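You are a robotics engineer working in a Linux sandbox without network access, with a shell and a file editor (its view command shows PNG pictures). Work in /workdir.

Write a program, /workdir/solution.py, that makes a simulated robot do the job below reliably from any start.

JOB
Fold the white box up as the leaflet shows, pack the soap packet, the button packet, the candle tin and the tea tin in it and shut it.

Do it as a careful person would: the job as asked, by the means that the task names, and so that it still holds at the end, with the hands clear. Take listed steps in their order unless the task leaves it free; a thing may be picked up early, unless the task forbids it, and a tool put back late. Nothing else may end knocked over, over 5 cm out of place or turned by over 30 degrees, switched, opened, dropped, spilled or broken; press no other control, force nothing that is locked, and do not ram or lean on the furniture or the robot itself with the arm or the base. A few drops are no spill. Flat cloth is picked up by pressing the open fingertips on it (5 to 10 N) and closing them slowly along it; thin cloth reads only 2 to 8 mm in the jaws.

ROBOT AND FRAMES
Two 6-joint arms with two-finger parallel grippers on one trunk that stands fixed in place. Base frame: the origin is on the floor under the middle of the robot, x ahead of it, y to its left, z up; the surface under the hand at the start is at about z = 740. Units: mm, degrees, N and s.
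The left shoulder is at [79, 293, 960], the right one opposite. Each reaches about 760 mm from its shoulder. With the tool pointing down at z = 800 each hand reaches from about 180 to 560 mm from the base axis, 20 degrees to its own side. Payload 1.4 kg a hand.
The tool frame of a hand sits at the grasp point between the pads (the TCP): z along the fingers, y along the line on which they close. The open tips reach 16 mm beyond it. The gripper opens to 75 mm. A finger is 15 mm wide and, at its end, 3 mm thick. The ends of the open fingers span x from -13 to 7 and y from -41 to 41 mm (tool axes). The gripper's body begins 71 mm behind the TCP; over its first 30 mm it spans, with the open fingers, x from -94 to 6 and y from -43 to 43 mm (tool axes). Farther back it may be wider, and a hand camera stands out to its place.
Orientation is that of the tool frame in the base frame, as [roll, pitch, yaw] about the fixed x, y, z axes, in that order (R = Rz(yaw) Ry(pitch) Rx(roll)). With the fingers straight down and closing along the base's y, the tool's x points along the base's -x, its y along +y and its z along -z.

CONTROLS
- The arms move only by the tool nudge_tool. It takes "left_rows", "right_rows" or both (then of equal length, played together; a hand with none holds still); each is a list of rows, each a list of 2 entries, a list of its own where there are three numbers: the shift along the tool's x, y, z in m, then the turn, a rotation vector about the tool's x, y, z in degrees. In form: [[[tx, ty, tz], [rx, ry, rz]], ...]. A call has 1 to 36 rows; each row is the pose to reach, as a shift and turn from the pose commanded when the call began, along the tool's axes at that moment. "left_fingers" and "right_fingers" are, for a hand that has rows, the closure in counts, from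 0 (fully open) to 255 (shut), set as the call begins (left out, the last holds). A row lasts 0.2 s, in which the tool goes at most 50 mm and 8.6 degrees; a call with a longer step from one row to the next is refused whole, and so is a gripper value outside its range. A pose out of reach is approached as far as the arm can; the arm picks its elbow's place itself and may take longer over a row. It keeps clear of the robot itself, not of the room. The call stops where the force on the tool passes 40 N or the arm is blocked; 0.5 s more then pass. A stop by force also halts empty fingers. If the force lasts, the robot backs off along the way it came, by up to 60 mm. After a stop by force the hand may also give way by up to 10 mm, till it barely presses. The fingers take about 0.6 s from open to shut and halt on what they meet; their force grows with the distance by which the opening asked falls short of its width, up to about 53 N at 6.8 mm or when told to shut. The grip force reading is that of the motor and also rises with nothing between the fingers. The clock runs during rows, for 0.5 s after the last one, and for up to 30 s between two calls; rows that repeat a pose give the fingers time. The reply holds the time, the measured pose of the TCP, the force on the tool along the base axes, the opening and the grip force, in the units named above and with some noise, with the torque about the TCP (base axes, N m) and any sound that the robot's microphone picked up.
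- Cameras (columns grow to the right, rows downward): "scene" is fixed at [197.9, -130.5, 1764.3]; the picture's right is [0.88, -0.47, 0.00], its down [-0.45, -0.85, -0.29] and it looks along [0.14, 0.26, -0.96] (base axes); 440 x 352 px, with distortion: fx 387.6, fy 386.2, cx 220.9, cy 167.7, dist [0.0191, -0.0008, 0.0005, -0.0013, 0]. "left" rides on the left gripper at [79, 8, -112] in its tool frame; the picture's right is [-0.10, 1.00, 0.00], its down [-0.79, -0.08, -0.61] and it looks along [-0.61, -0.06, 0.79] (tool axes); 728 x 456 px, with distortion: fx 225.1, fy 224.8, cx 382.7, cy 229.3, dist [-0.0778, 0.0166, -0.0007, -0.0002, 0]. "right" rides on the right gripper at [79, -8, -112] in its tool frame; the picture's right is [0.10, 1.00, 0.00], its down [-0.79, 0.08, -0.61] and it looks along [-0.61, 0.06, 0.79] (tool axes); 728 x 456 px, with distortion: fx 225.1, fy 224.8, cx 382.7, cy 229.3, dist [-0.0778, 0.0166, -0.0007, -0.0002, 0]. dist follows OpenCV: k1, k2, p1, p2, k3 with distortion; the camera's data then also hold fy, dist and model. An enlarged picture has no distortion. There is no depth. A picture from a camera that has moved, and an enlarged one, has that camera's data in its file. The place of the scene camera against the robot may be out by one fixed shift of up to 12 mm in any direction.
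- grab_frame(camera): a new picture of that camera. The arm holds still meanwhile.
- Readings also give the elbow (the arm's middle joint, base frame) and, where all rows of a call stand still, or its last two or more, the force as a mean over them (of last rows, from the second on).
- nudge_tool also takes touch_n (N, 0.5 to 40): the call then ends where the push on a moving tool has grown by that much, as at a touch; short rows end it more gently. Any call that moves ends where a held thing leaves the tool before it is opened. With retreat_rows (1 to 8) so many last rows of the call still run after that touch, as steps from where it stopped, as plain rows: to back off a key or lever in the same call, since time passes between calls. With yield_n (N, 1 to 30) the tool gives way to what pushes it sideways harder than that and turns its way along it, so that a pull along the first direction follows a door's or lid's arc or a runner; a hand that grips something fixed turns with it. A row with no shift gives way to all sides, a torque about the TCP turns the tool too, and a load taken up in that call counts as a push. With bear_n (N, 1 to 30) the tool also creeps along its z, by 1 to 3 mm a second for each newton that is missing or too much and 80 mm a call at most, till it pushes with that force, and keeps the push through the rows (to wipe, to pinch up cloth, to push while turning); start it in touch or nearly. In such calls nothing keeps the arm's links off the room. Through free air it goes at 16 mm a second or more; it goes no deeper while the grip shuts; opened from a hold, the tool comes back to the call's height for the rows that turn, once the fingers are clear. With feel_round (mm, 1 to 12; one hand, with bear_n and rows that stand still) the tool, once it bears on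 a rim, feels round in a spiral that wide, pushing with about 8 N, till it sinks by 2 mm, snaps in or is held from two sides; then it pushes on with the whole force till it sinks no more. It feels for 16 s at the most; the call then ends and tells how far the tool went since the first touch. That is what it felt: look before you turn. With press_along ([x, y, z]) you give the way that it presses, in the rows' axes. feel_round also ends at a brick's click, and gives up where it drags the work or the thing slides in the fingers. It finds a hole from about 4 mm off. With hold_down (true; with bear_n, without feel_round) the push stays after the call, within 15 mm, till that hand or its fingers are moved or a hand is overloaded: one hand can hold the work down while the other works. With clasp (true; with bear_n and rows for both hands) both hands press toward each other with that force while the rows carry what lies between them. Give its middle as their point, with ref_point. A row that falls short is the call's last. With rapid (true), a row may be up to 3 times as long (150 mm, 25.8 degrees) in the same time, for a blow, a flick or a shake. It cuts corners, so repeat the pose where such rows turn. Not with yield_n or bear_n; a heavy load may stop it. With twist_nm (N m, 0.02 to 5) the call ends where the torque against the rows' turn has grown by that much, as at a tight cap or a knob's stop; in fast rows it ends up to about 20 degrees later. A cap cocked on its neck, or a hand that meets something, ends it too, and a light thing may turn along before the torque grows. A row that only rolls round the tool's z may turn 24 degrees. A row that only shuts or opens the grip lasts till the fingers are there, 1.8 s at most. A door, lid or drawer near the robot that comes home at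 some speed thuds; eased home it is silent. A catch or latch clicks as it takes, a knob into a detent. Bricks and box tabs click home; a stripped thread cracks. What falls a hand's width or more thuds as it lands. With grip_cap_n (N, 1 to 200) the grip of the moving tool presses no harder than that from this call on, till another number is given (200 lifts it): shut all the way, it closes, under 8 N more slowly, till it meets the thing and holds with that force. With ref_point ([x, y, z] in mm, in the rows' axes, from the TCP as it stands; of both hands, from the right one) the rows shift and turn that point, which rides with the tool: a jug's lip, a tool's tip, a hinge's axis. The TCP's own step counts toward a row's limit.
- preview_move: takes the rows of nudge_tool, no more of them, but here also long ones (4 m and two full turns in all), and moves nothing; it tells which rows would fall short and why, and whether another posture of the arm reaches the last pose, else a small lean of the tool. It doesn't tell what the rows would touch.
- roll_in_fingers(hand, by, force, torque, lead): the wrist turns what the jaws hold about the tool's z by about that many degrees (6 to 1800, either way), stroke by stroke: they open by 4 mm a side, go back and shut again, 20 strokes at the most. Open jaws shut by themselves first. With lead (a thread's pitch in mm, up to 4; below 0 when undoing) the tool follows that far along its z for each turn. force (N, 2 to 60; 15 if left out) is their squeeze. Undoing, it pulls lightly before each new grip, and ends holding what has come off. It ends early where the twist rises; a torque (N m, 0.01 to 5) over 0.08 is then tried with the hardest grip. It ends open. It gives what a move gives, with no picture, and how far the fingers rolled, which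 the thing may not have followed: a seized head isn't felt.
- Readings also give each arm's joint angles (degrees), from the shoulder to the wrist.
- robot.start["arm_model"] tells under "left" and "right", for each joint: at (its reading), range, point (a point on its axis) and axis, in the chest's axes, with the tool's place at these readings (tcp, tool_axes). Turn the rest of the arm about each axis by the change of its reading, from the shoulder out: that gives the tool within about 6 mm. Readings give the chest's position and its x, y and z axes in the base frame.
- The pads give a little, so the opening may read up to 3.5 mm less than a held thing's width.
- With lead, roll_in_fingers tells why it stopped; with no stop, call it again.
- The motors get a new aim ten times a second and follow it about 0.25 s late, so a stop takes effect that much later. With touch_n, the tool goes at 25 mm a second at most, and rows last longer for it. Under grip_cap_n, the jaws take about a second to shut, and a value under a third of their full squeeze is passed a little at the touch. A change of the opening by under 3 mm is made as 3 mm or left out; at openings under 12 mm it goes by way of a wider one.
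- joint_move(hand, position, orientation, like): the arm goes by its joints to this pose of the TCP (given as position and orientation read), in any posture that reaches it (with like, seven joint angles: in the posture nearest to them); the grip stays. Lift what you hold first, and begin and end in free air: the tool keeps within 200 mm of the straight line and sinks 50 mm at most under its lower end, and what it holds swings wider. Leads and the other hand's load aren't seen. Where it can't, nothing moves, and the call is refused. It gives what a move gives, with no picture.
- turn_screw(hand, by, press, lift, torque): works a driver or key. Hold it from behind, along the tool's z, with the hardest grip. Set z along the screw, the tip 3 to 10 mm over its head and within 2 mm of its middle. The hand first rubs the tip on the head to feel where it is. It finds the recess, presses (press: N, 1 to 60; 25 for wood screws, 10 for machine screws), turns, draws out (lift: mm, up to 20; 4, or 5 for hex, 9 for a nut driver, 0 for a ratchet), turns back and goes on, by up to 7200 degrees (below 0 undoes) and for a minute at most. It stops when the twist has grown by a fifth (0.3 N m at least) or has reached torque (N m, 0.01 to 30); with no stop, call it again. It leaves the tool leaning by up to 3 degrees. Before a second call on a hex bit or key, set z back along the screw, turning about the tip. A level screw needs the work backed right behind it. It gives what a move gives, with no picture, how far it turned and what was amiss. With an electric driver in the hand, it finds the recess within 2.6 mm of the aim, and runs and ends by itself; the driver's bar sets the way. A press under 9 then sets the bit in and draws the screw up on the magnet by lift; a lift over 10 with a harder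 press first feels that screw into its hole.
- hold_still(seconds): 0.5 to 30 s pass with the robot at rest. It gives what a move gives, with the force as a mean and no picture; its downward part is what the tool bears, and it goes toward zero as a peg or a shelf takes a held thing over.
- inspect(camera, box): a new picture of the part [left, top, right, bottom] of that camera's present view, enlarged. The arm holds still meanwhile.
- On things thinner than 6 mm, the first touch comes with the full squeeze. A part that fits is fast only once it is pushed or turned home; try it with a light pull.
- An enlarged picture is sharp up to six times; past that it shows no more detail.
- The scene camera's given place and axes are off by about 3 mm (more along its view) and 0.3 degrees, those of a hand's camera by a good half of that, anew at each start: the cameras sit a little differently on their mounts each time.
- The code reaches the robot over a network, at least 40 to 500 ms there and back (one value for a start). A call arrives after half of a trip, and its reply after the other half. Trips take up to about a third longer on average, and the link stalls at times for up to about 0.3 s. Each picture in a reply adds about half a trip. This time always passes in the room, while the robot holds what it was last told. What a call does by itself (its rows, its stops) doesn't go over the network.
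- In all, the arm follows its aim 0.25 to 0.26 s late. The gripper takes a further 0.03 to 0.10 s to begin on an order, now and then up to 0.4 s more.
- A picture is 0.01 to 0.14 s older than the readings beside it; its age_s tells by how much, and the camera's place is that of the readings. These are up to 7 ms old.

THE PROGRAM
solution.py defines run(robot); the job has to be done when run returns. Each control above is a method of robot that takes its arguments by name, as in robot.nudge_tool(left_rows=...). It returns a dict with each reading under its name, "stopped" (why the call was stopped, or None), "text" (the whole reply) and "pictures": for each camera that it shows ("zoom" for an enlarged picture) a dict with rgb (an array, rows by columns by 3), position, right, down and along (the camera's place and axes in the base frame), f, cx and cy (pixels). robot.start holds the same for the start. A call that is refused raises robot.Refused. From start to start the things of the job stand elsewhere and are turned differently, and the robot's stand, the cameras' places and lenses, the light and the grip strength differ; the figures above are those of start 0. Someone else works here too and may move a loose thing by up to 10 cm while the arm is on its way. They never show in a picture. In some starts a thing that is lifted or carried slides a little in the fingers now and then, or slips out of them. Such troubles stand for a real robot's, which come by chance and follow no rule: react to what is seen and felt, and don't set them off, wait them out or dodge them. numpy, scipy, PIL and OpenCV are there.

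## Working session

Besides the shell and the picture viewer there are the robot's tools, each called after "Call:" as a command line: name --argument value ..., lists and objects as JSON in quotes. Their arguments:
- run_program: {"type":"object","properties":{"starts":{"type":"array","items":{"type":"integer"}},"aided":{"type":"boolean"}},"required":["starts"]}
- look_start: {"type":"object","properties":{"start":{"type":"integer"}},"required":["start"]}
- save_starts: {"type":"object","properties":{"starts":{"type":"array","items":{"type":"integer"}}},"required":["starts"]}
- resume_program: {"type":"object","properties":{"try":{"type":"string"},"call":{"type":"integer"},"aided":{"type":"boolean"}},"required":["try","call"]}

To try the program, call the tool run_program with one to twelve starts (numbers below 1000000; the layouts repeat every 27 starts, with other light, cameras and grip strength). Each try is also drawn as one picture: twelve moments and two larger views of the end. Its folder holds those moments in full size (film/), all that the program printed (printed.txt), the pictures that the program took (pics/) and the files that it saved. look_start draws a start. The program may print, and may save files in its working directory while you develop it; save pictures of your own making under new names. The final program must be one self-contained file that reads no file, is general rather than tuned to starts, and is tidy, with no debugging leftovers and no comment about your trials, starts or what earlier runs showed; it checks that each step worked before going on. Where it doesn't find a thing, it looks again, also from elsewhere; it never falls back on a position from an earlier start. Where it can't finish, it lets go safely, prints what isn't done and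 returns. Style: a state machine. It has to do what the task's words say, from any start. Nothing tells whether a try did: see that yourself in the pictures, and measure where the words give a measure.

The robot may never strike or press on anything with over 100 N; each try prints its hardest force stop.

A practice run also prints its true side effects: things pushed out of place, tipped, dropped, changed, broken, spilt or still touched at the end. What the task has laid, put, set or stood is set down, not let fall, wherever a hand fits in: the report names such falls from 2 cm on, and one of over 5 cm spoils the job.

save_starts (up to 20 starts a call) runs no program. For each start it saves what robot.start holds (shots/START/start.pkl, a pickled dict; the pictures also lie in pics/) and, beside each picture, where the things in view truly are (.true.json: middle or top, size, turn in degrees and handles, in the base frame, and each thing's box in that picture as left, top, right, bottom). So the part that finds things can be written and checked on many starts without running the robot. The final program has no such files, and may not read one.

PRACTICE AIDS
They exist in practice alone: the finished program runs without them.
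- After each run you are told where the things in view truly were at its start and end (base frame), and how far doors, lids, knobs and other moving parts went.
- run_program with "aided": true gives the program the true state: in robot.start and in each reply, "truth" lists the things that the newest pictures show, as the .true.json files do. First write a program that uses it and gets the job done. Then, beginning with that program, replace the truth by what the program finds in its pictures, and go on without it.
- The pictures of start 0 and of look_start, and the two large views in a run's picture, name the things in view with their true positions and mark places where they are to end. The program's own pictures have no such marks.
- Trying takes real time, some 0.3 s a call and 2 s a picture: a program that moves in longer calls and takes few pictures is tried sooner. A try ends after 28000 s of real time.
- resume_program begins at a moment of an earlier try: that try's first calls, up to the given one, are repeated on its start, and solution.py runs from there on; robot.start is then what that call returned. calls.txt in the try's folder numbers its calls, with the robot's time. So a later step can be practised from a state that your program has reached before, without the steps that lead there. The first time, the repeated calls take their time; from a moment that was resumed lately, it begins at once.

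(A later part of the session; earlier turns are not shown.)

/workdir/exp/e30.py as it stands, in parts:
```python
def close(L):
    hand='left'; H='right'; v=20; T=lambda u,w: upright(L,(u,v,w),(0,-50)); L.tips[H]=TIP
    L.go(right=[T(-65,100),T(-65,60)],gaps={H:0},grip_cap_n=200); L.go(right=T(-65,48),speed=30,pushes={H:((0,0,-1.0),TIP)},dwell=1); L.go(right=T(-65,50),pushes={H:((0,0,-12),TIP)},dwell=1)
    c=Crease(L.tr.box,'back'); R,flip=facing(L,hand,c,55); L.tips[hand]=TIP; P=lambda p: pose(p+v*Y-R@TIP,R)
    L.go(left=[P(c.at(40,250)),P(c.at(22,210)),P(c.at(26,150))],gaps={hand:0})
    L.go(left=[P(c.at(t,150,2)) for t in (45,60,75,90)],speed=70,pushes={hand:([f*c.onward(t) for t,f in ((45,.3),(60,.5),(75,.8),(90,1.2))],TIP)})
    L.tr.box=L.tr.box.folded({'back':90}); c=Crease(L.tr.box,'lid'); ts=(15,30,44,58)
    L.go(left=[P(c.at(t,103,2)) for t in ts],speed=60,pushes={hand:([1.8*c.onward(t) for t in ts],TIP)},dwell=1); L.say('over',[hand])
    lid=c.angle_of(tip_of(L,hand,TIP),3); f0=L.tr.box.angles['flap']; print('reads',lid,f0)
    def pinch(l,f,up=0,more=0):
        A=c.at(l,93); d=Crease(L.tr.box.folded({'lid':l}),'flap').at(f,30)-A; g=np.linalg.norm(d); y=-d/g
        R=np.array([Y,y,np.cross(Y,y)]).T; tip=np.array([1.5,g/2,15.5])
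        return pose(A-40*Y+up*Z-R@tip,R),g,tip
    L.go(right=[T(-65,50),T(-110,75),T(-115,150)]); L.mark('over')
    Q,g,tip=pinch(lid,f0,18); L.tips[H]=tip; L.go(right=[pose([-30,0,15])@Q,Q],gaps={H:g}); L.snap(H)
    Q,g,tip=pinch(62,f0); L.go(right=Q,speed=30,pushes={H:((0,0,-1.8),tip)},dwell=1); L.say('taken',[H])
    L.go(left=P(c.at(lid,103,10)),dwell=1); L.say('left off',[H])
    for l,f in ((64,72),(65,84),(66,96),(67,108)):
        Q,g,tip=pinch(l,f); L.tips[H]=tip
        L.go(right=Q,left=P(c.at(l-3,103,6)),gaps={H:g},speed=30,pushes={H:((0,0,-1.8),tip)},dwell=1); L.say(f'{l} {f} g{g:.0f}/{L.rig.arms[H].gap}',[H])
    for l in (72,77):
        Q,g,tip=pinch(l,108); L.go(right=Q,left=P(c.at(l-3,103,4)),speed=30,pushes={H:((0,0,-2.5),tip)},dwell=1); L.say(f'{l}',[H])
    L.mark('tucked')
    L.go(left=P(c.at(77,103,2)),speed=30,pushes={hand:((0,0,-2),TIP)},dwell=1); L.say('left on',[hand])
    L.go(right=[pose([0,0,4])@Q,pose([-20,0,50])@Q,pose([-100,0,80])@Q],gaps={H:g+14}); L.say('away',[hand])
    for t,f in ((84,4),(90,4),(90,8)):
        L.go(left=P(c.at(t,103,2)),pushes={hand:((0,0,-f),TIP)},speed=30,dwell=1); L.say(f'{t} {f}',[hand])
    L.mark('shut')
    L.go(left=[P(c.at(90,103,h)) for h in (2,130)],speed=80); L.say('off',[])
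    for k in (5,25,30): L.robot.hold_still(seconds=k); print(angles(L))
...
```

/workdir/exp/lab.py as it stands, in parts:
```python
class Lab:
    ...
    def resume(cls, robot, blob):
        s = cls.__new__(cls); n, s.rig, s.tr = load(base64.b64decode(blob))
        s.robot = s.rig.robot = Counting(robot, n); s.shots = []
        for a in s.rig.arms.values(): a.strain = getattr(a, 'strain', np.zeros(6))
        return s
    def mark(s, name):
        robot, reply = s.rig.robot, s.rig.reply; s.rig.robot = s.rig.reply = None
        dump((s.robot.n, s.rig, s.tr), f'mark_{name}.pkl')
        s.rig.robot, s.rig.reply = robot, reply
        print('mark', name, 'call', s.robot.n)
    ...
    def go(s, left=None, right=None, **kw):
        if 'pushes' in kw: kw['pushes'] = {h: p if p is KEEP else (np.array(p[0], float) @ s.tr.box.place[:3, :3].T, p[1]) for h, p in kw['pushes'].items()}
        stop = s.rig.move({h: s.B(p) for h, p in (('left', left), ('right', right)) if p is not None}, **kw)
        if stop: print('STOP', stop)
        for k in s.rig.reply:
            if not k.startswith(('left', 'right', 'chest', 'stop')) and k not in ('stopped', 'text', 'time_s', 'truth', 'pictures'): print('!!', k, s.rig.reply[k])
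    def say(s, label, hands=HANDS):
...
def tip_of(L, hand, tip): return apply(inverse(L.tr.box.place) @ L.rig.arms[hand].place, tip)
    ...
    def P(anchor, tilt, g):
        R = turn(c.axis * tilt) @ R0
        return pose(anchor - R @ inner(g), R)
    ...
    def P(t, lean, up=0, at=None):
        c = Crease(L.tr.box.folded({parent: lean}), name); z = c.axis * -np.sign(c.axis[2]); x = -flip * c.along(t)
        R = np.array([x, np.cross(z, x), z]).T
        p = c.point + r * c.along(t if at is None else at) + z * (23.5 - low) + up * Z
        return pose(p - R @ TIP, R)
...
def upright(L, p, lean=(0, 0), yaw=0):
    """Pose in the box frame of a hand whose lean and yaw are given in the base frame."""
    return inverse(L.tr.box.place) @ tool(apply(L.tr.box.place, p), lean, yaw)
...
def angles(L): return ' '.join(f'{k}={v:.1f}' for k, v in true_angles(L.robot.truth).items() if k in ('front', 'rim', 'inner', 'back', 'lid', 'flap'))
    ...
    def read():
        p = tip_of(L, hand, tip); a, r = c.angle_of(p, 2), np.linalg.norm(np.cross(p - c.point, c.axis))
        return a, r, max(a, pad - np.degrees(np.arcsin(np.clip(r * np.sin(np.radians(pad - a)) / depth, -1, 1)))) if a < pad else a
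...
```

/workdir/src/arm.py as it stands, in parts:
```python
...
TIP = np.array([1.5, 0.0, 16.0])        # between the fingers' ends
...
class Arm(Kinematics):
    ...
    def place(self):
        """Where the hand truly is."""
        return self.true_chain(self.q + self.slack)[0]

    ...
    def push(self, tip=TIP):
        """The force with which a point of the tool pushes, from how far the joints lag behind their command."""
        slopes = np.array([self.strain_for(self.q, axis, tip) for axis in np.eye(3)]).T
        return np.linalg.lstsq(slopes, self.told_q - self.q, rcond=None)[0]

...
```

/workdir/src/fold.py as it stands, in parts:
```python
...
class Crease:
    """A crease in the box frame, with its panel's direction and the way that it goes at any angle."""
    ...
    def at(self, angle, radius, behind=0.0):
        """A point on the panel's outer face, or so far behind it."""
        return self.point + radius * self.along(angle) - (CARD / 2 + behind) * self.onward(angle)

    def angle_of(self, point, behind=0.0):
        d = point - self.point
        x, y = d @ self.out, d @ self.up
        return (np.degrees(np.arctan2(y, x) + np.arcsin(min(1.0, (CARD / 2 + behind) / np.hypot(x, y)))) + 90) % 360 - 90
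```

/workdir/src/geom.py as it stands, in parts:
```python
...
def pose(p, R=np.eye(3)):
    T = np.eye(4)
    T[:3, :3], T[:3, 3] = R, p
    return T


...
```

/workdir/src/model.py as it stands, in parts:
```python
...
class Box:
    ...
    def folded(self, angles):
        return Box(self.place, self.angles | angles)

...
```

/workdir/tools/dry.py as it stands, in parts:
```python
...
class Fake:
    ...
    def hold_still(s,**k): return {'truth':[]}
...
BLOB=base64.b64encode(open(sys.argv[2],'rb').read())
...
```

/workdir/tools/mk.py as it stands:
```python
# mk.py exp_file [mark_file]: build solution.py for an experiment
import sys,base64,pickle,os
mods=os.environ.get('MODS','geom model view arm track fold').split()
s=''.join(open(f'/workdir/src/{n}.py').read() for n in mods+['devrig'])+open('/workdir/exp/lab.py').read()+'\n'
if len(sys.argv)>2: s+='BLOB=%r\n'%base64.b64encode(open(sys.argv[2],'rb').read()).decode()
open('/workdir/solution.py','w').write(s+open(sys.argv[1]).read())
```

```bash
cd /workdir
python3 - <<'EOF'
s=open('/workdir/exp/e30.py').read()
s=s[:s.index("    def pinch")].replace('v=20','v=0').replace('angle_of(tip_of(L,hand,TIP),3)','angle_of(tip_of(L,hand,TIP),6)')+'''    tip=np.array([1.5,-37.5,15.5]); L.tips[H]=tip; RH=upright(L,(0,0,0),(0,-6))[:3,:3]; I=L.tr.box.place[:3,:3].T
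    on=lambda l,f,h=0,r=28: Crease(L.tr.box.folded({'lid':l}),'flap').at(f,r,h)
    Q=lambda p: pose(p-40*Y-RH@tip,RH)
    L.go(right=[T(-65,50),T(-110,75),T(-115,150)]); L.mark('over')
    L.go(right=[Q(on(lid,f0,25)+[-10,0,0]),Q(on(lid,f0,12))],gaps={H:75}); L.go(right=Q(on(lid+4,f0+6)),speed=30,dwell=1); L.say('taken',[H])
    B=np.array([72.5,-40,36]); L.go(left=[P(c.at(lid,103,25)),P(np.array([110,0,100])),P(B+[16,0,0])]); L.go(left=P(B),speed=30,dwell=1); L.say('backed')
    for l,f in ((63,76),(66,88),(67,98),(67,106),(68,106),(73,106),(76,106)):
        F=np.clip(I@L.rig.arms[H].push(tip),-5,5)*[1,0,1]; F[0]+=0.5*(f<107 and l<68)
        L.go(right=Q(on(l,f)),left=P(B),speed=30,pushes={H:(F,tip),hand:((-F[0],0,0),TIP)},dwell=1); L.say(f'{l} {f}')
    L.mark('tucked')
    up=np.array([1.5,37.5,15.5]); L.tips[H]=up; R2=upright(L,(0,0,0),(0,0))[:3,:3]; U=lambda t: pose(c.at(t,80)-40*Y-R2@up,R2)
    L.go(right=U(76),left=P(B),speed=30,dwell=1); L.say('upper',[H])
    for t,f in ((84,3),(90,3),(90,8)):
        L.go(right=U(t),pushes={H:((0,0,-f),up)},speed=30,dwell=1); L.say(f'{t} {f}',[H])
    L.mark('shut')
    L.go(right=[U(90),pose([0,0,130])@U(90)],left=[P(B),P(B+[80,0,40])],speed=80); L.say('off',[])
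    for k in (5,25,30): L.robot.hold_still(seconds=k); print(angles(L))
def run(robot):
    L=Lab.resume(robot,BLOB); close(L)
'''
open('/workdir/exp/e31.py','w').write(s)
EOF
python3 tools/dry.py exp/e31.py runs/045_start20/mark_packed.pkl 2>&1| grep -E -B1 'WARN|Fail|Error' | cut -c1-150; python3 tools/mk.py exp/e31.py runs/045_start20/mark_packed.pkl
```

```text
(no output)
```

Call:
resume_program --try "045_start20" --call 966 --aided true

```text
start 20: the program ran to its end; ended at 1286 s after 49 calls; force stops 0; side effects: none; picture: runs/047_start20/film.png
truly, at the start (base frame, mm): white box middle [367.0, -48.0, 741.0], turned -92.0 degrees; soap packet middle [405.0, 237.0, 749.0], turned 151.0 degrees; white box inside top [369.0, -48.0, 743.0], turned -92.0 degrees; button packet middle [279.0, -283.0, 749.0], turned 14.0 degrees; candle tin middle [323.0, 162.0, 750.0], turned -76.0 degrees; tea tin middle [466.0, -270.0, 750.0], turned -94.0 degrees; white box left front ear middle [277.0, 75.0, 741.0], turned to -0.0 degrees (shut 90.0, open 0.0); white box right side middle [363.0, -168.0, 741.0], turned to 0.0 degrees (shut 90.0, open 0.0); white box left side middle [372.0, 72.0, 741.0], turned to 0.0 degrees (shut 90.0, open 0.0); white box right front ear middle [268.0, -165.0, 741.0], turned to -0.0 degrees (shut 90.0, open 0.0); white box right back ear middle [455.0, -171.0, 741.0], turned to 0.0 degrees (shut 90.0, open 0.0); white box front wall middle [275.0, -45.0, 741.0], turned to -0.0 degrees (shut 90.0, open 0.0); white box left back ear middle [464.0, 68.0, 741.0], turned to 0.0 degrees (shut 90.0, open 0.0); white box wall top middle [248.0, -44.0, 741.0], turned to -0.0 degrees (shut 90.0, open 0.0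); white box inner wall middle [221.0, -43.0, 741.0], turned to -0.0 degrees (shut 90.0, open 0.0); white box back wall middle [460.0, -52.0, 741.0], turned to -0.0 degrees (shut 90.0, open 0.0)
truly, at the end (base frame, mm): white box middle [321.0, -73.0, 741.0], turned 0.0 degrees; soap packet middle [404.0, 466.0, 749.0], turned -175.0 degrees; white box inside top [321.0, -72.0, 743.0], turned 0.0 degrees; button packet middle [274.0, -97.0, 752.0], turned 0.0 degrees; candle tin middle [279.0, -43.0, 753.0], turned -77.0 degrees; tea tin middle [370.0, -90.0, 753.0], turned -95.0 degrees; white box back wall middle [322.0, -3.0, 765.0], turned to 87.0 degrees (shut 90.0, open 0.0); white box lid middle [321.0, -66.0, 793.0], turned to 89.0 degrees (shut 90.0, open 0.0); white box wall top middle [321.0, -139.0, 788.0], turned to 93.8 degrees (shut 90.0, open 0.0); white box lid flap middle [321.0, -131.0, 778.0], turned to 89.7 degrees (shut 90.0, open 0.0); white box right lid wing middle [412.0, -70.0, 776.0], turned to 95.0 degrees (shut 90.0, open 0.0); white box left back ear middle [252.0, -7.0, 765.0], turned to 89.4 degrees (shut 90.0, open 0.0); white box inner wall middle [321.0, -135.0, 765.0], turned to 85.4 degrees (shut 90.0, open 0.0); white box front wall middle [321.0, -143.0, 765.0], turned to 89.4 degrees (shut 90.0, open 0.0); white box right side middle [418.0, -74.0, 765.0], turned to 89.9 degrees (shut 90.0, open 0.0); white box left front ear middle [254.0, -139.0, 765.0], turned to 89.6 degrees (shut 90.0, open 0.0)
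truly, parts that move: white box left front ear turns from 90 (shut) to 0 (open) degrees: -0 at the start, -0 to 89.6 on the way, 89.6 at the end; white box right side turns from 90 (shut) to 0 (open) degrees: 0 at the start, 0 to 89.9 on the way, 89.9 at the end; white box left side turns from 90 (shut) to 0 (open) degrees: 0 at the start, 0 to 89.6 on the way, 89.6 at the end; white box right front ear turns from 90 (shut) to 0 (open) degrees: -0 at the start, -0 to -0 on the way, -0 at the end; white box right back ear turns from 90 (shut) to 0 (open) degrees: 0 at the start, 0 to 90.1 on the way, 89.4 at the end; white box front wall turns from 90 (shut) to 0 (open) degrees: -0 at the start, -0 to 89.4 on the way, 89.4 at the end; white box left back ear turns from 90 (shut) to 0 (open) degrees: 0 at the start, 0 to 90.1 on the way, 89.4 at the end; white box wall top turns from 90 (shut) to 0 (open) degrees: -0 at the start, -0 to 93.8 on the way, 93.8 at the end
lap=54 front=89 inner=85 LFE=90 LW=97 lid=55 RS=90 RW=95 rim=94 | l tip [-15.2   1.2 106.9] lag [1.4 1.3 0.9] push [-1.8 -0.2 -1.9] 
reads 59.41846146559615 56.70010623695061
mark over call 980
[984] taken: (323,-62,89) flap=68 lid=58 RBE=90 | r tip [-72.3 -42.   97.7] lag [-3.2 -2.2  7.1] push [ 0.6  0.1 -3.5] 
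[988] backed: (323,-62,89) LBE=90 | l tip [ 73.8 -40.1  38.4] lag [ 1.3 -0.1  2.4] push [-0.7  0.2 -0.7]  | r tip [-72.1 -42.   97.4] lag [-3.  -2.2  6.8] push [ 0.5  0.1 -3.3] 
[990] 63 76: (322,-58,90) flap=78 lid=62 | l tip [ 72.6 -41.   38.3] lag [ 0.1 -1.   2.3] push [-1.9 -0.3 -0.5]  | r tip [-67.6 -41.6  84.8] lag [-2.9 -1.7 -1.7] push [ 1.3  0.2 -2.5] 
[992] 66 88: (322,-58,90) flap=88 lid=64 | l tip [ 72.4 -41.   38.3] lag [-0.1 -1.   2.3] push [-2.5 -0.3 -0.5]  | r tip [-63.5 -41.4  76.3] lag [-1.8 -1.6  0.1] push [ 1.9  0.1 -2.6] 
[994] 67 98: (322,-58,90) flap=98 lid=65 | l tip [ 72.3 -41.   38.3] lag [-0.2 -1.   2.3] push [-3.  -0.3 -0.4]  | r tip [-58.9 -41.4  71.1] lag [-1.3 -1.6 -0.8] push [ 2.3  0.3 -2.1] 
[996] 67 106: (322,-58,90) flap=103 | l tip [ 72.1 -41.2  38.3] lag [-0.4 -1.1  2.3] push [-2.9 -0.  -0.4]  | r tip [-55.7 -41.4  70.3] lag [-1.9 -1.6 -0.7] push [ 2.8  0.2 -1.7] 
[998] 68 106: (322,-58,90)  | l tip [ 72.2 -41.1  38.1] lag [-0.3 -1.   2.1] push [-2.7  0.1 -0.3]  | r tip [-55.2 -41.3  70. ] lag [-0.9 -1.5  1.1] push [ 2.8  0.1 -2.2] 
[1000] 73 106: (322,-58,90) flap=106 lid=69 | l tip [ 72.2 -41.1  38. ] lag [-0.3 -1.   2. ] push [-2.7  0.1 -0.3]  | r tip [-55.1 -41.4  62. ] lag [ 0.4 -1.6  3.9] push [ 2.8 -0.1 -4.1] 
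[1002] 76 106: (322,-58,90) flap=109 lid=72 | l tip [ 72.3 -41.1  38. ] lag [-0.2 -1.   2. ] push [-2.8  0.1 -0.3]  | r tip [-53.7 -41.   57.5] lag [ 2.1 -1.2  5.9] push [ 2.5 -0.2 -6.8] 
mark tucked call 1002
[1004] upper: (321,-72,90) flap=104 lid=66 | r tip [  2.7 -40.   72.4] lag [11.1 -0.1  3.1] push [-1.9 -0.4 -0.3] 
[1006] 84 3: (322,-72,90) flap=100 lid=73 | r tip [ -0.4 -40.4  65.2] lag [10.1 -0.6  6.9] push [-1.1 -0.2 -4.8] 
[1008] 90 3: (322,-72,90) flap=97 lid=80 | r tip [ -1.7 -40.4  59. ] lag [ 9.4 -0.6  9.1] push [-0.6 -0.2 -5.9] 
[1010] 90 8: (322,-73,90) flap=93 lid=87 | r tip [ -2.7 -40.1  52.7] lag [ 8.4 -0.3  2.7] push [-1.3 -0.1 -8.1] 
mark shut call 1010
[1012] off: (321,-73,90) back=87 flap=90 lid=89
back=87.0 lid=89.0 rim=93.8 flap=89.7 inner=85.4 front=89.4
back=87.0 lid=89.0 rim=93.8 flap=89.7 inner=85.4 front=89.4
back=87.0 lid=89.0 rim=93.8 flap=89.7 inner=85.4 front=89.4
```

```bash
cd /workdir && ls && wc -l src/*.py exp/*.py tools/* | tail -60
```

```text
exp
pics
runs
shots
solution.py
src
start0
tools
   156 src/arm.py
    48 src/base0.py
    33 src/devrig.py
    37 src/fold.py
   107 src/geom.py
   141 src/model.py
   132 src/track.py
   121 src/view.py
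    20 exp/e1.py
    12 exp/e10.py
    10 exp/e11.py
    23 exp/e12.py
    10 exp/e13.py
    19 exp/e14.py
    21 exp/e15.py
    16 exp/e16.py
    11 exp/e17.py
    32 exp/e18.py
    14 exp/e19.py
    26 exp/e2.py
    35 exp/e20.py
    40 exp/e21.py
    36 exp/e22.py
     8 exp/e23.py
    20 exp/e24.py
    39 exp/e25.py
    39 exp/e26.py
    49 exp/e27.py
    16 exp/e28.py
    54 exp/e29.py
    12 exp/e3.py
    32 exp/e30.py
    28 exp/e31.py
    16 exp/e4.py
    17 exp/e5.py
    19 exp/e6.py
    18 exp/e7.py
    13 exp/e8.py
     7 exp/e9.py
   357 exp/lab.py
   105 exp/old_prims.py
     6 tools/clash.py
    23 tools/dev.py
    26 tools/dry.py
     3 tools/head.sh
     6 tools/mk.py
    12 tools/mont.py
  2025 total
```

```bash
cd /workdir && cat src/geom.py src/model.py src/view.py
```

```text
import numpy as np
import cv2
from scipy.spatial.transform import Rotation

HANDS = ('left', 'right')
SIDE = {'left': 1.0, 'right': -1.0}
X, Y, Z = np.eye(3)
DOWN = np.diag([-1.0, 1.0, -1.0])       # fingers straight down, closing along y


# ---------------------------------------------------------------- geometry

def unit(v):
    v = np.asarray(v, float)
    return v / np.linalg.norm(v)


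def turn(vector):
    """Rotation matrix of a rotation vector in degrees."""
    return cv2.Rodrigues(np.radians(np.asarray(vector, float)))[0]


def turn_of(R):
    """Rotation vector in degrees of a rotation matrix."""
    return np.degrees(Rotation.from_matrix(R[:3, :3]).as_rotvec())


def pose(p, R=np.eye(3)):
    T = np.eye(4)
    T[:3, :3], T[:3, 3] = R, p
    return T


def inverse(T):
    return pose(-T[:3, :3].T @ T[:3, 3], T[:3, :3].T)


def apply(T, points):
    return np.asarray(points, float) @ T[:3, :3].T + T[:3, 3]


def about(point, vector):
    """The motion that turns about a point by a rotation vector."""
    R = turn(vector)
    return pose(point - R @ np.asarray(point, float), R)


def blend(A, B, t):
    return pose(A[:3, 3] + t * (B[:3, 3] - A[:3, 3]), turn(t * turn_of(B[:3, :3] @ A[:3, :3].T)) @ A[:3, :3])


def difference(A, B):
    """Shift (mm) and turn (degrees) that lead from pose B to pose A."""
    return np.r_[A[:3, 3] - B[:3, 3], turn_of(A[:3, :3] @ B[:3, :3].T)]


def moved(T, d):
    return pose(T[:3, 3] + d[:3], turn(d[3:]) @ T[:3, :3])


def wrap(angle):
    return (angle + 180.0) % 360.0 - 180.0


class Kinematics:
    """The six joints of one arm."""

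    def __init__(self, start, hand):
        model = start['arm_model'][hand]
        self.used = [i for i, axis in enumerate(model['axis']) if np.any(axis)]
        chest = pose(np.round(start['chest position']), np.array(start['chest axes']).T)
        self.at = np.array(model['at'])[self.used]
        self.low, self.high = np.array(model['range'])[self.used].T
        self.points = apply(chest, np.array(model['point'])[self.used])
        self.axes = np.array([unit(chest[:3, :3] @ model['axis'][i]) for i in self.used])
        self.tool = chest @ pose(model['tcp'], Rotation.from_matrix(np.array(model['tool_axes']).T).as_matrix())

    def chain(self, q):
        """Tool pose, and point and axis of every joint."""
        T, points, axes = np.eye(4), [], []
        for point, axis, angle in zip(self.points, self.axes, q - self.at):
            points.append(apply(T, point))
            axes.append(T[:3, :3] @ axis)
            T = T @ about(point, axis * angle)
        return T @ self.tool, np.array(points), np.array(axes)

    def jacobian(self, q):
        """Tool pose, and its shift (mm) and turn (degrees) for a degree of each joint."""
        T, points, axes = self.chain(q)
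        return T, np.vstack([np.radians(np.cross(axes, T[:3, 3] - points)).T, axes.T])

    def solve(self, goal, q):
        """Joint angles for a pose, found from q on, and the room (degrees) left to the nearest joint's end."""
        q = np.array(q, float)
        weight = np.array([1, 1, 1, 3, 3, 3.0])
        for _ in range(40):
            T, J = self.jacobian(q)
            error = difference(goal, T) * weight
            if np.abs(error).max() < 0.02:
                return q, min((q - self.low).min(), (self.high - q).min())
            J = J * weight[:, None]
            step = np.linalg.solve(J.T @ J + 0.01 * np.eye(6), J.T @ error)
            q += step * min(1.0, 20.0 / np.abs(step).max())
        return q, -99.0


CUBE = np.array([(x, y, z) for x in (-1, 1) for y in (-1, 1) for z in (-1, 1)], float)


# ---------------------------------------------------------------- the box
# Box frame: origin under the middle of the floor, u toward the lid, v to the left, w up.

CARD = 2.8


def _both(half):
    return half + [(u, -v) for u, v in reversed(half)]


def _panels():
    """name: (parent, point on the crease, its axis, outline on the flat blank)."""
    panels = {
        'floor': (None, (0, 0), Z, _both([(69, 96.5), (-69.2, 96.5)])),
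        'front': ('floor', (-69.2, 0), Y, _both([(-69.2, 97), (-75, 98.4), (-116.2, 98.4)])),
        'rim': ('front', (-116.2, 0), Y, _both([(-116.2, 94.4), (-123, 94)])),
        'inner': ('rim', (-123, 0), Y, _both([(-123, 94), (-168.7, 91), (-168.7, 69.5), (-171.6, 67.5),
                                              (-171.6, 37.5), (-168.7, 35.5)])),
        'back': ('floor', (69, 0), -Y, _both([(116.2, 97), (69, 97)])),
        'lid': ('back', (116.2, 0), -Y, _both([(244.3, 93.3), (116.2, 93.3)])),
        'flap': ('lid', (244.3, 0), -Y, _both([(284.1, 75.9), (244.3, 87.6)])),
    }
    for hand in HANDS:
        s = SIDE[hand]
        for name, parent, point, axis, outline in (
                ('side', 'floor', (0, 96.5), s * X, [(66.2, 96.5), (66.2, 143.8), (-66.2, 143.8), (-66.2, 96.5)]),
                ('front ear', hand + ' side', (-65.7, 120), Y,
                 [(-66.2, 100), (-66.2, 142.1), (-105.9, 142.1), (-126.1, 132.1), (-126.1, 100)]),
                ('back ear', hand + ' side', (65.7, 120), -Y,
                 [(120.9, 100), (120.9, 132.1), (100.9, 142.1), (66.2, 142.1), (66.2, 100)]),
                ('wing', 'lid', (180, 92.2), s * X,
                 [(238.7, 93.3), (223.5, 131.4), (166.2, 131.4), (150.9, 124), (138.5, 116), (130.1, 108.4),
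                  (124.7, 100.3), (123.1, 93.3)])):
            panels[hand + ' ' + name] = (parent, (point[0], s * point[1]), axis, [(u, s * v) for u, v in outline])
    return panels


PANELS = _panels()
CREASES = [name for name in PANELS if name != 'floor']
SLOTS = [[(-64.8, s * 35), (-60.3, s * 35), (-60.3, s * 71.7), (-64.8, s * 71.7)] for s in (1, -1)]


def _counterclockwise(outline):
    outline = np.array(outline, np.float32)
    return outline if cv2.contourArea(outline, True) > 0 else outline[::-1]


def _inside(outline, points):
    """Which of the points (n x 2) lie in the polygon."""
    a, b = outline[:, None], np.roll(outline, -1, 0)[:, None]
    x, y = points[:, 0], points[:, 1]
    crosses = (a[..., 1] > y) != (b[..., 1] > y)
    at = a[..., 0] + (y - a[..., 1]) * (b[..., 0] - a[..., 0]) / (b[..., 1] - a[..., 1] + 1e-9)
    return (crosses & (x < at)).sum(0) % 2 == 1


OUTLINES = {name: _counterclockwise(panel[3]).astype(float) for name, panel in PANELS.items()}


def _edge_samples(spacing=4.0):
    """Points along the panels' edges: panel, place, outward normal, and the crease that the edge is (or '')."""
    rows = []
    loops = list(OUTLINES.items()) + [('floor', _counterclockwise(slot)[::-1].astype(float)) for slot in SLOTS]
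    for name, outline in loops:
        for a, b in zip(outline, np.roll(outline, -1, 0)):
            length = np.linalg.norm(b - a)
            if length < 4.0:
                continue
            out = np.array([b[1] - a[1], a[0] - b[0]]) / length
            n = max(1, int(length / spacing))
            for t in (np.arange(n) + 0.5) / n:
                p = a + t * (b - a)
                joined = [other for other, o in OUTLINES.items() if other != name and _inside(o, (p + 0.6 * out)[None])[0]]
                crease = '' if not joined else joined[0] if PANELS[joined[0]][0] == name else name
                rows.append((name, p, out, crease))
    return [np.array(column) for column in zip(*rows)]


EDGE_PANEL, EDGE_POINT, EDGE_OUT, EDGE_CREASE = _edge_samples()
EDGE_INDEX = np.array([list(PANELS).index(name) for name in EDGE_PANEL])


class Box:
    """Where the box stands and how far each crease is folded."""

    def __init__(self, place, angles=None):
        self.place = place
        self.angles = dict.fromkeys(CREASES, 0.0) | (angles or {})

    def folded(self, angles):
        return Box(self.place, self.angles | angles)

    def frames(self):
        """For each panel, the motion that takes its points on the flat blank to the room."""
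        frames = {'floor': self.place}
        for name in CREASES:
            parent, point, axis, _ = PANELS[name]
            frames[name] = frames[parent] @ about(np.array([*point, CARD / 2]), axis * self.angles[name])
        return frames

    def point(self, u, v, w=0.0, panel='floor'):
        return apply(self.frames()[panel], [u, v, w])

    def hits(self, origin, points):
        """For the rays from origin through points: the nearest panel's distance, with 1 at the points."""
        nearest = np.full(len(points), np.inf)
        for name, frame in self.frames().items():
            back = inverse(frame)
            o, p = apply(back, origin), apply(back, points)
            t = (CARD / 2 - o[2]) / (p[:, 2] - o[2] + 1e-9)
            at = o[:2] + t[:, None] * (p[:, :2] - o[:2])
            hit = (t > 0) & _inside(OUTLINES[name], at)
            if name == 'floor':
                hit &= ~((np.abs(at[:, 0] + 62.5) < 2.3) & (np.abs(np.abs(at[:, 1]) - 53.3) < 18.4))
            nearest = np.where(hit, np.minimum(nearest, t), nearest)
        return nearest


# ---------------------------------------------------------------- the gripper

FINGER_SLICES = [(16, -4, 3), (-8, -27, 8), (-30, -47, 20), (-42, -63, 28), (-55, -94, 28), (-70, -94, 28)]


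def gripper_parts(gap):
    """Convex parts of a hand (corners, tool frame)."""
    parts = []
    for s in (1, -1):
        rings = [[(x, s * (gap / 2 + y), z) for x in (7, back) for y in (0, thick)] for z, back, thick in FINGER_SLICES]
        parts += [np.array(a + b, float) for a, b in zip(rings, rings[1:])]
    for xs, ys, zs in (((-94, 8), (-46, 46), (-90, -60)), ((-82, -14), (-31, 31), (-150, -90))):
        parts.append(np.array([(x, y, z) for x in xs for y in ys for z in zs], float))
    return parts


def bracket_parts():
    """The camera on its stalk, and the wrist's motors."""
    return [np.array([(x, y, z) for x in xs for y in ys for z in zs], float)
            for xs, ys, zs in (((-20, 75), (-13, 13), (-125, -113)), ((70, 102), (-20, 20), (-136, -104)),
                               ((-110, 22), (-66, 66), (-215, -135)))]


# ---------------------------------------------------------------- pictures

class View:
    """A picture with the pose of its camera (x right, y down, z along the view)."""

    def __init__(self, picture):
        self.rgb = picture['rgb']
        axes = np.array([picture['right'], picture['down'], picture['along']]).T
        self.told = pose(picture['position'], Rotation.from_matrix(axes).as_matrix())
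        self.place = self.told.copy()
        self.focal = np.array([picture['f'], picture.get('fy', picture['f'])])
        self.centre = np.array([picture['cx'], picture['cy']])
        self.dist = np.array(picture.get('dist', np.zeros(5)), float)
        self.grey = cv2.GaussianBlur(self.rgb.astype(np.float32).mean(2), (0, 0), 0.7)
        self.hidden = np.zeros(self.grey.shape, np.uint8)

    @property
    def eye(self):
        return self.place[:3, 3]

    def project(self, points, place=None):
        """Pixels of points; NaN for those behind the camera or far outside its view."""
        c = apply(inverse(self.place if place is None else place), points)
        z = np.where(c[..., 2] > 5.0, c[..., 2], np.nan)
        x, y = c[..., 0] / z, c[..., 1] / z
        r2 = x * x + y * y
        r2 = np.where(r2 < 9.0, r2, np.nan)
        k1, k2, p1, p2, k3 = self.dist
        radial = 1 + r2 * (k1 + r2 * (k2 + r2 * k3))
        bent = np.stack([x * radial + 2 * p1 * x * y + p2 * (r2 + 2 * x * x),
                         y * radial + p1 * (r2 + 2 * y * y) + 2 * p2 * x * y], -1)
        return bent * self.focal + self.centre - 0.5

    def rays(self, pixels):
        K = np.array([[self.focal[0], 0, self.centre[0] - 0.5], [0, self.focal[1], self.centre[1] - 0.5], [0, 0, 1]])
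        criteria = (cv2.TERM_CRITERIA_COUNT, 25, 0)
        flat = cv2.undistortPointsIter(np.asarray(pixels, float).reshape(-1, 1, 2), K, self.dist, None, None, criteria)[:, 0]
        return np.c_[flat, np.ones(len(flat))] @ self.place[:3, :3].T

    def on_level(self, pixels, height):
        rays = self.rays(pixels)
        return self.eye + rays * ((height - self.eye[2]) / rays[:, 2:])

    def sample(self, image, pixels, outside=np.nan):
        pixels = np.nan_to_num(pixels, nan=-99.0).astype(np.float32)
        return cv2.remap(image, pixels[..., 0], pixels[..., 1], cv2.INTER_LINEAR, borderValue=(outside,) * 4)

    def hide(self, tool, parts, margin):
        """Leave out the pixels that a hand covers, with a margin in mm."""
        for part in parts:
            middle = part.mean(0)
            corners = apply(tool, part + margin * np.sign(part - middle))
            t = np.linspace(0, 1, 5)[:, None, None, None]
            pixels = self.project((corners[:, None] * t + corners[None] * (1 - t)).reshape(-1, 3))
            pixels = pixels[np.isfinite(pixels[:, 0])]
            if len(pixels) > 2:
                cv2.fillConvexPoly(self.hidden, cv2.convexHull(np.round(pixels).astype(np.int32)), 1)


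def outline_points(box, view):
    """Edge samples that the camera should see: their index, their depth in the card, and whether card lies behind."""
    frames = np.array(list(box.frames()[name] for name in PANELS))[EDGE_INDEX]
    R = frames[:, :3, :3]
    middle = np.einsum('nij,nj->ni', R, np.c_[EDGE_POINT, np.full(len(R), CARD / 2)]) + frames[:, :3, 3]
    out = np.einsum('nij,nj->ni', R[:, :, :2], EDGE_OUT)
    to_eye = view.eye - middle
    depth = CARD / 2 * (1 + np.sign(np.einsum('ni,ni->n', R[:, :, 2], to_eye)))
    points = middle + R[:, :, 2] * (depth - CARD / 2)[:, None]
    along = np.cross(R[:, :, 2], out)
    across = np.cross(along, to_eye)
    across *= (np.sign(np.einsum('ni,ni->n', across, out)) / np.linalg.norm(across, axis=1))[:, None]
    beyond = box.hits(view.eye, points + 1.6 * across)
    distance = np.linalg.norm(to_eye, axis=1)
    bent = np.array([abs(box.angles[c]) > 35 if c else True for c in EDGE_CREASE])
    seen = bent & ((beyond - 1) * distance > 5.0) & ((box.hits(view.eye, points - 0.8 * across) - 1) * distance > -9.0)
    index = np.flatnonzero(seen)
    return index, depth[index], points[index], along[index], across[index], np.isfinite(beyond[index])


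def match_edges(box, view, reach, faint=False):
    """Look across each expected edge, up to reach pixels, for the step from card to what lies behind it."""
    index, depth, points, along, across, on_card = outline_points(box, view)
    pixels = view.project(points)
    keep = np.isfinite(pixels[:, 0]) & (faint | ~on_card)
    index, depth, points, along, across, on_card, pixels = (
        a[keep] for a in (index, depth, points, along, across, on_card, pixels))
    if not len(index):
        return dict(index=index, depth=depth, pixel=pixels, normal=pixels, expected=index)
    tangent = view.project(points + along) - pixels
    normal = np.c_[tangent[:, 1], -tangent[:, 0]]
    normal /= np.linalg.norm(normal, axis=1)[:, None] + 1e-9
    normal *= np.sign(np.einsum('ni,ni->n', normal, view.project(points + across) - pixels))[:, None]
    steps = np.arange(-reach - 2, reach + 2.01, 0.5)
    lines = pixels[:, None] + steps[None, :, None] * normal[:, None]
    level = np.log(view.sample(view.grey, lines) + 4.0)
    level[view.sample(view.hidden, lines, 1) > 0] = np.nan
    drop = np.nan_to_num(level[:, :-4] - level[:, 4:])
    drop = np.where(on_card[:, None], np.abs(drop), drop)
    steps = steps[2:-2]
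    peak = (drop[:, 1:-1] >= drop[:, :-2]) & (drop[:, 1:-1] > drop[:, 2:]) & (drop[:, :-2] != 0) & (drop[:, 2:] != 0)
    merit = np.minimum(drop[:, 1:-1], 0.25) * peak * (1 - 0.5 * (steps[1:-1] / (reach + 1)) ** 2)
    best = merit.argmax(1) + 1
    rows = np.arange(len(best))
    a, b, c = drop[rows, best - 1], drop[rows, best], drop[rows, best + 1]
    offset = steps[best] + 0.25 * (a - c) / np.minimum(a - 2 * b + c, -1e-6)
    free = np.isfinite(level[:, len(steps) // 2 - 1:len(steps) // 2 + 6]).all(1)
    good = (merit[rows, best - 1] > np.where(on_card, 0.04, 0.07)) & free
    return dict(index=index[good], depth=depth[good], pixel=(pixels + offset[:, None] * normal)[good],
                normal=normal[good], expected=index[free])


def edge_errors(box, view, match):
    """For each matched edge sample: its place, how far (pixels) the model lies from it, and that error's gradient."""
    frames = box.frames()
    frames = np.array([frames[name] for name in PANELS])[EDGE_INDEX[match['index']]]
    points = np.einsum('nij,nj->ni', frames[:, :3, :3], np.c_[EDGE_POINT[match['index']], match['depth']]) + frames[:, :3, 3]
    pixels = view.project(points + np.r_[np.zeros((1, 3)), 0.1 * np.eye(3)][:, None])
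    errors = np.nan_to_num(np.einsum('kni,ni->kn', pixels - match['pixel'], match['normal']))
    return points, errors[0], (errors[1:] - errors[0]).T / 0.1
```

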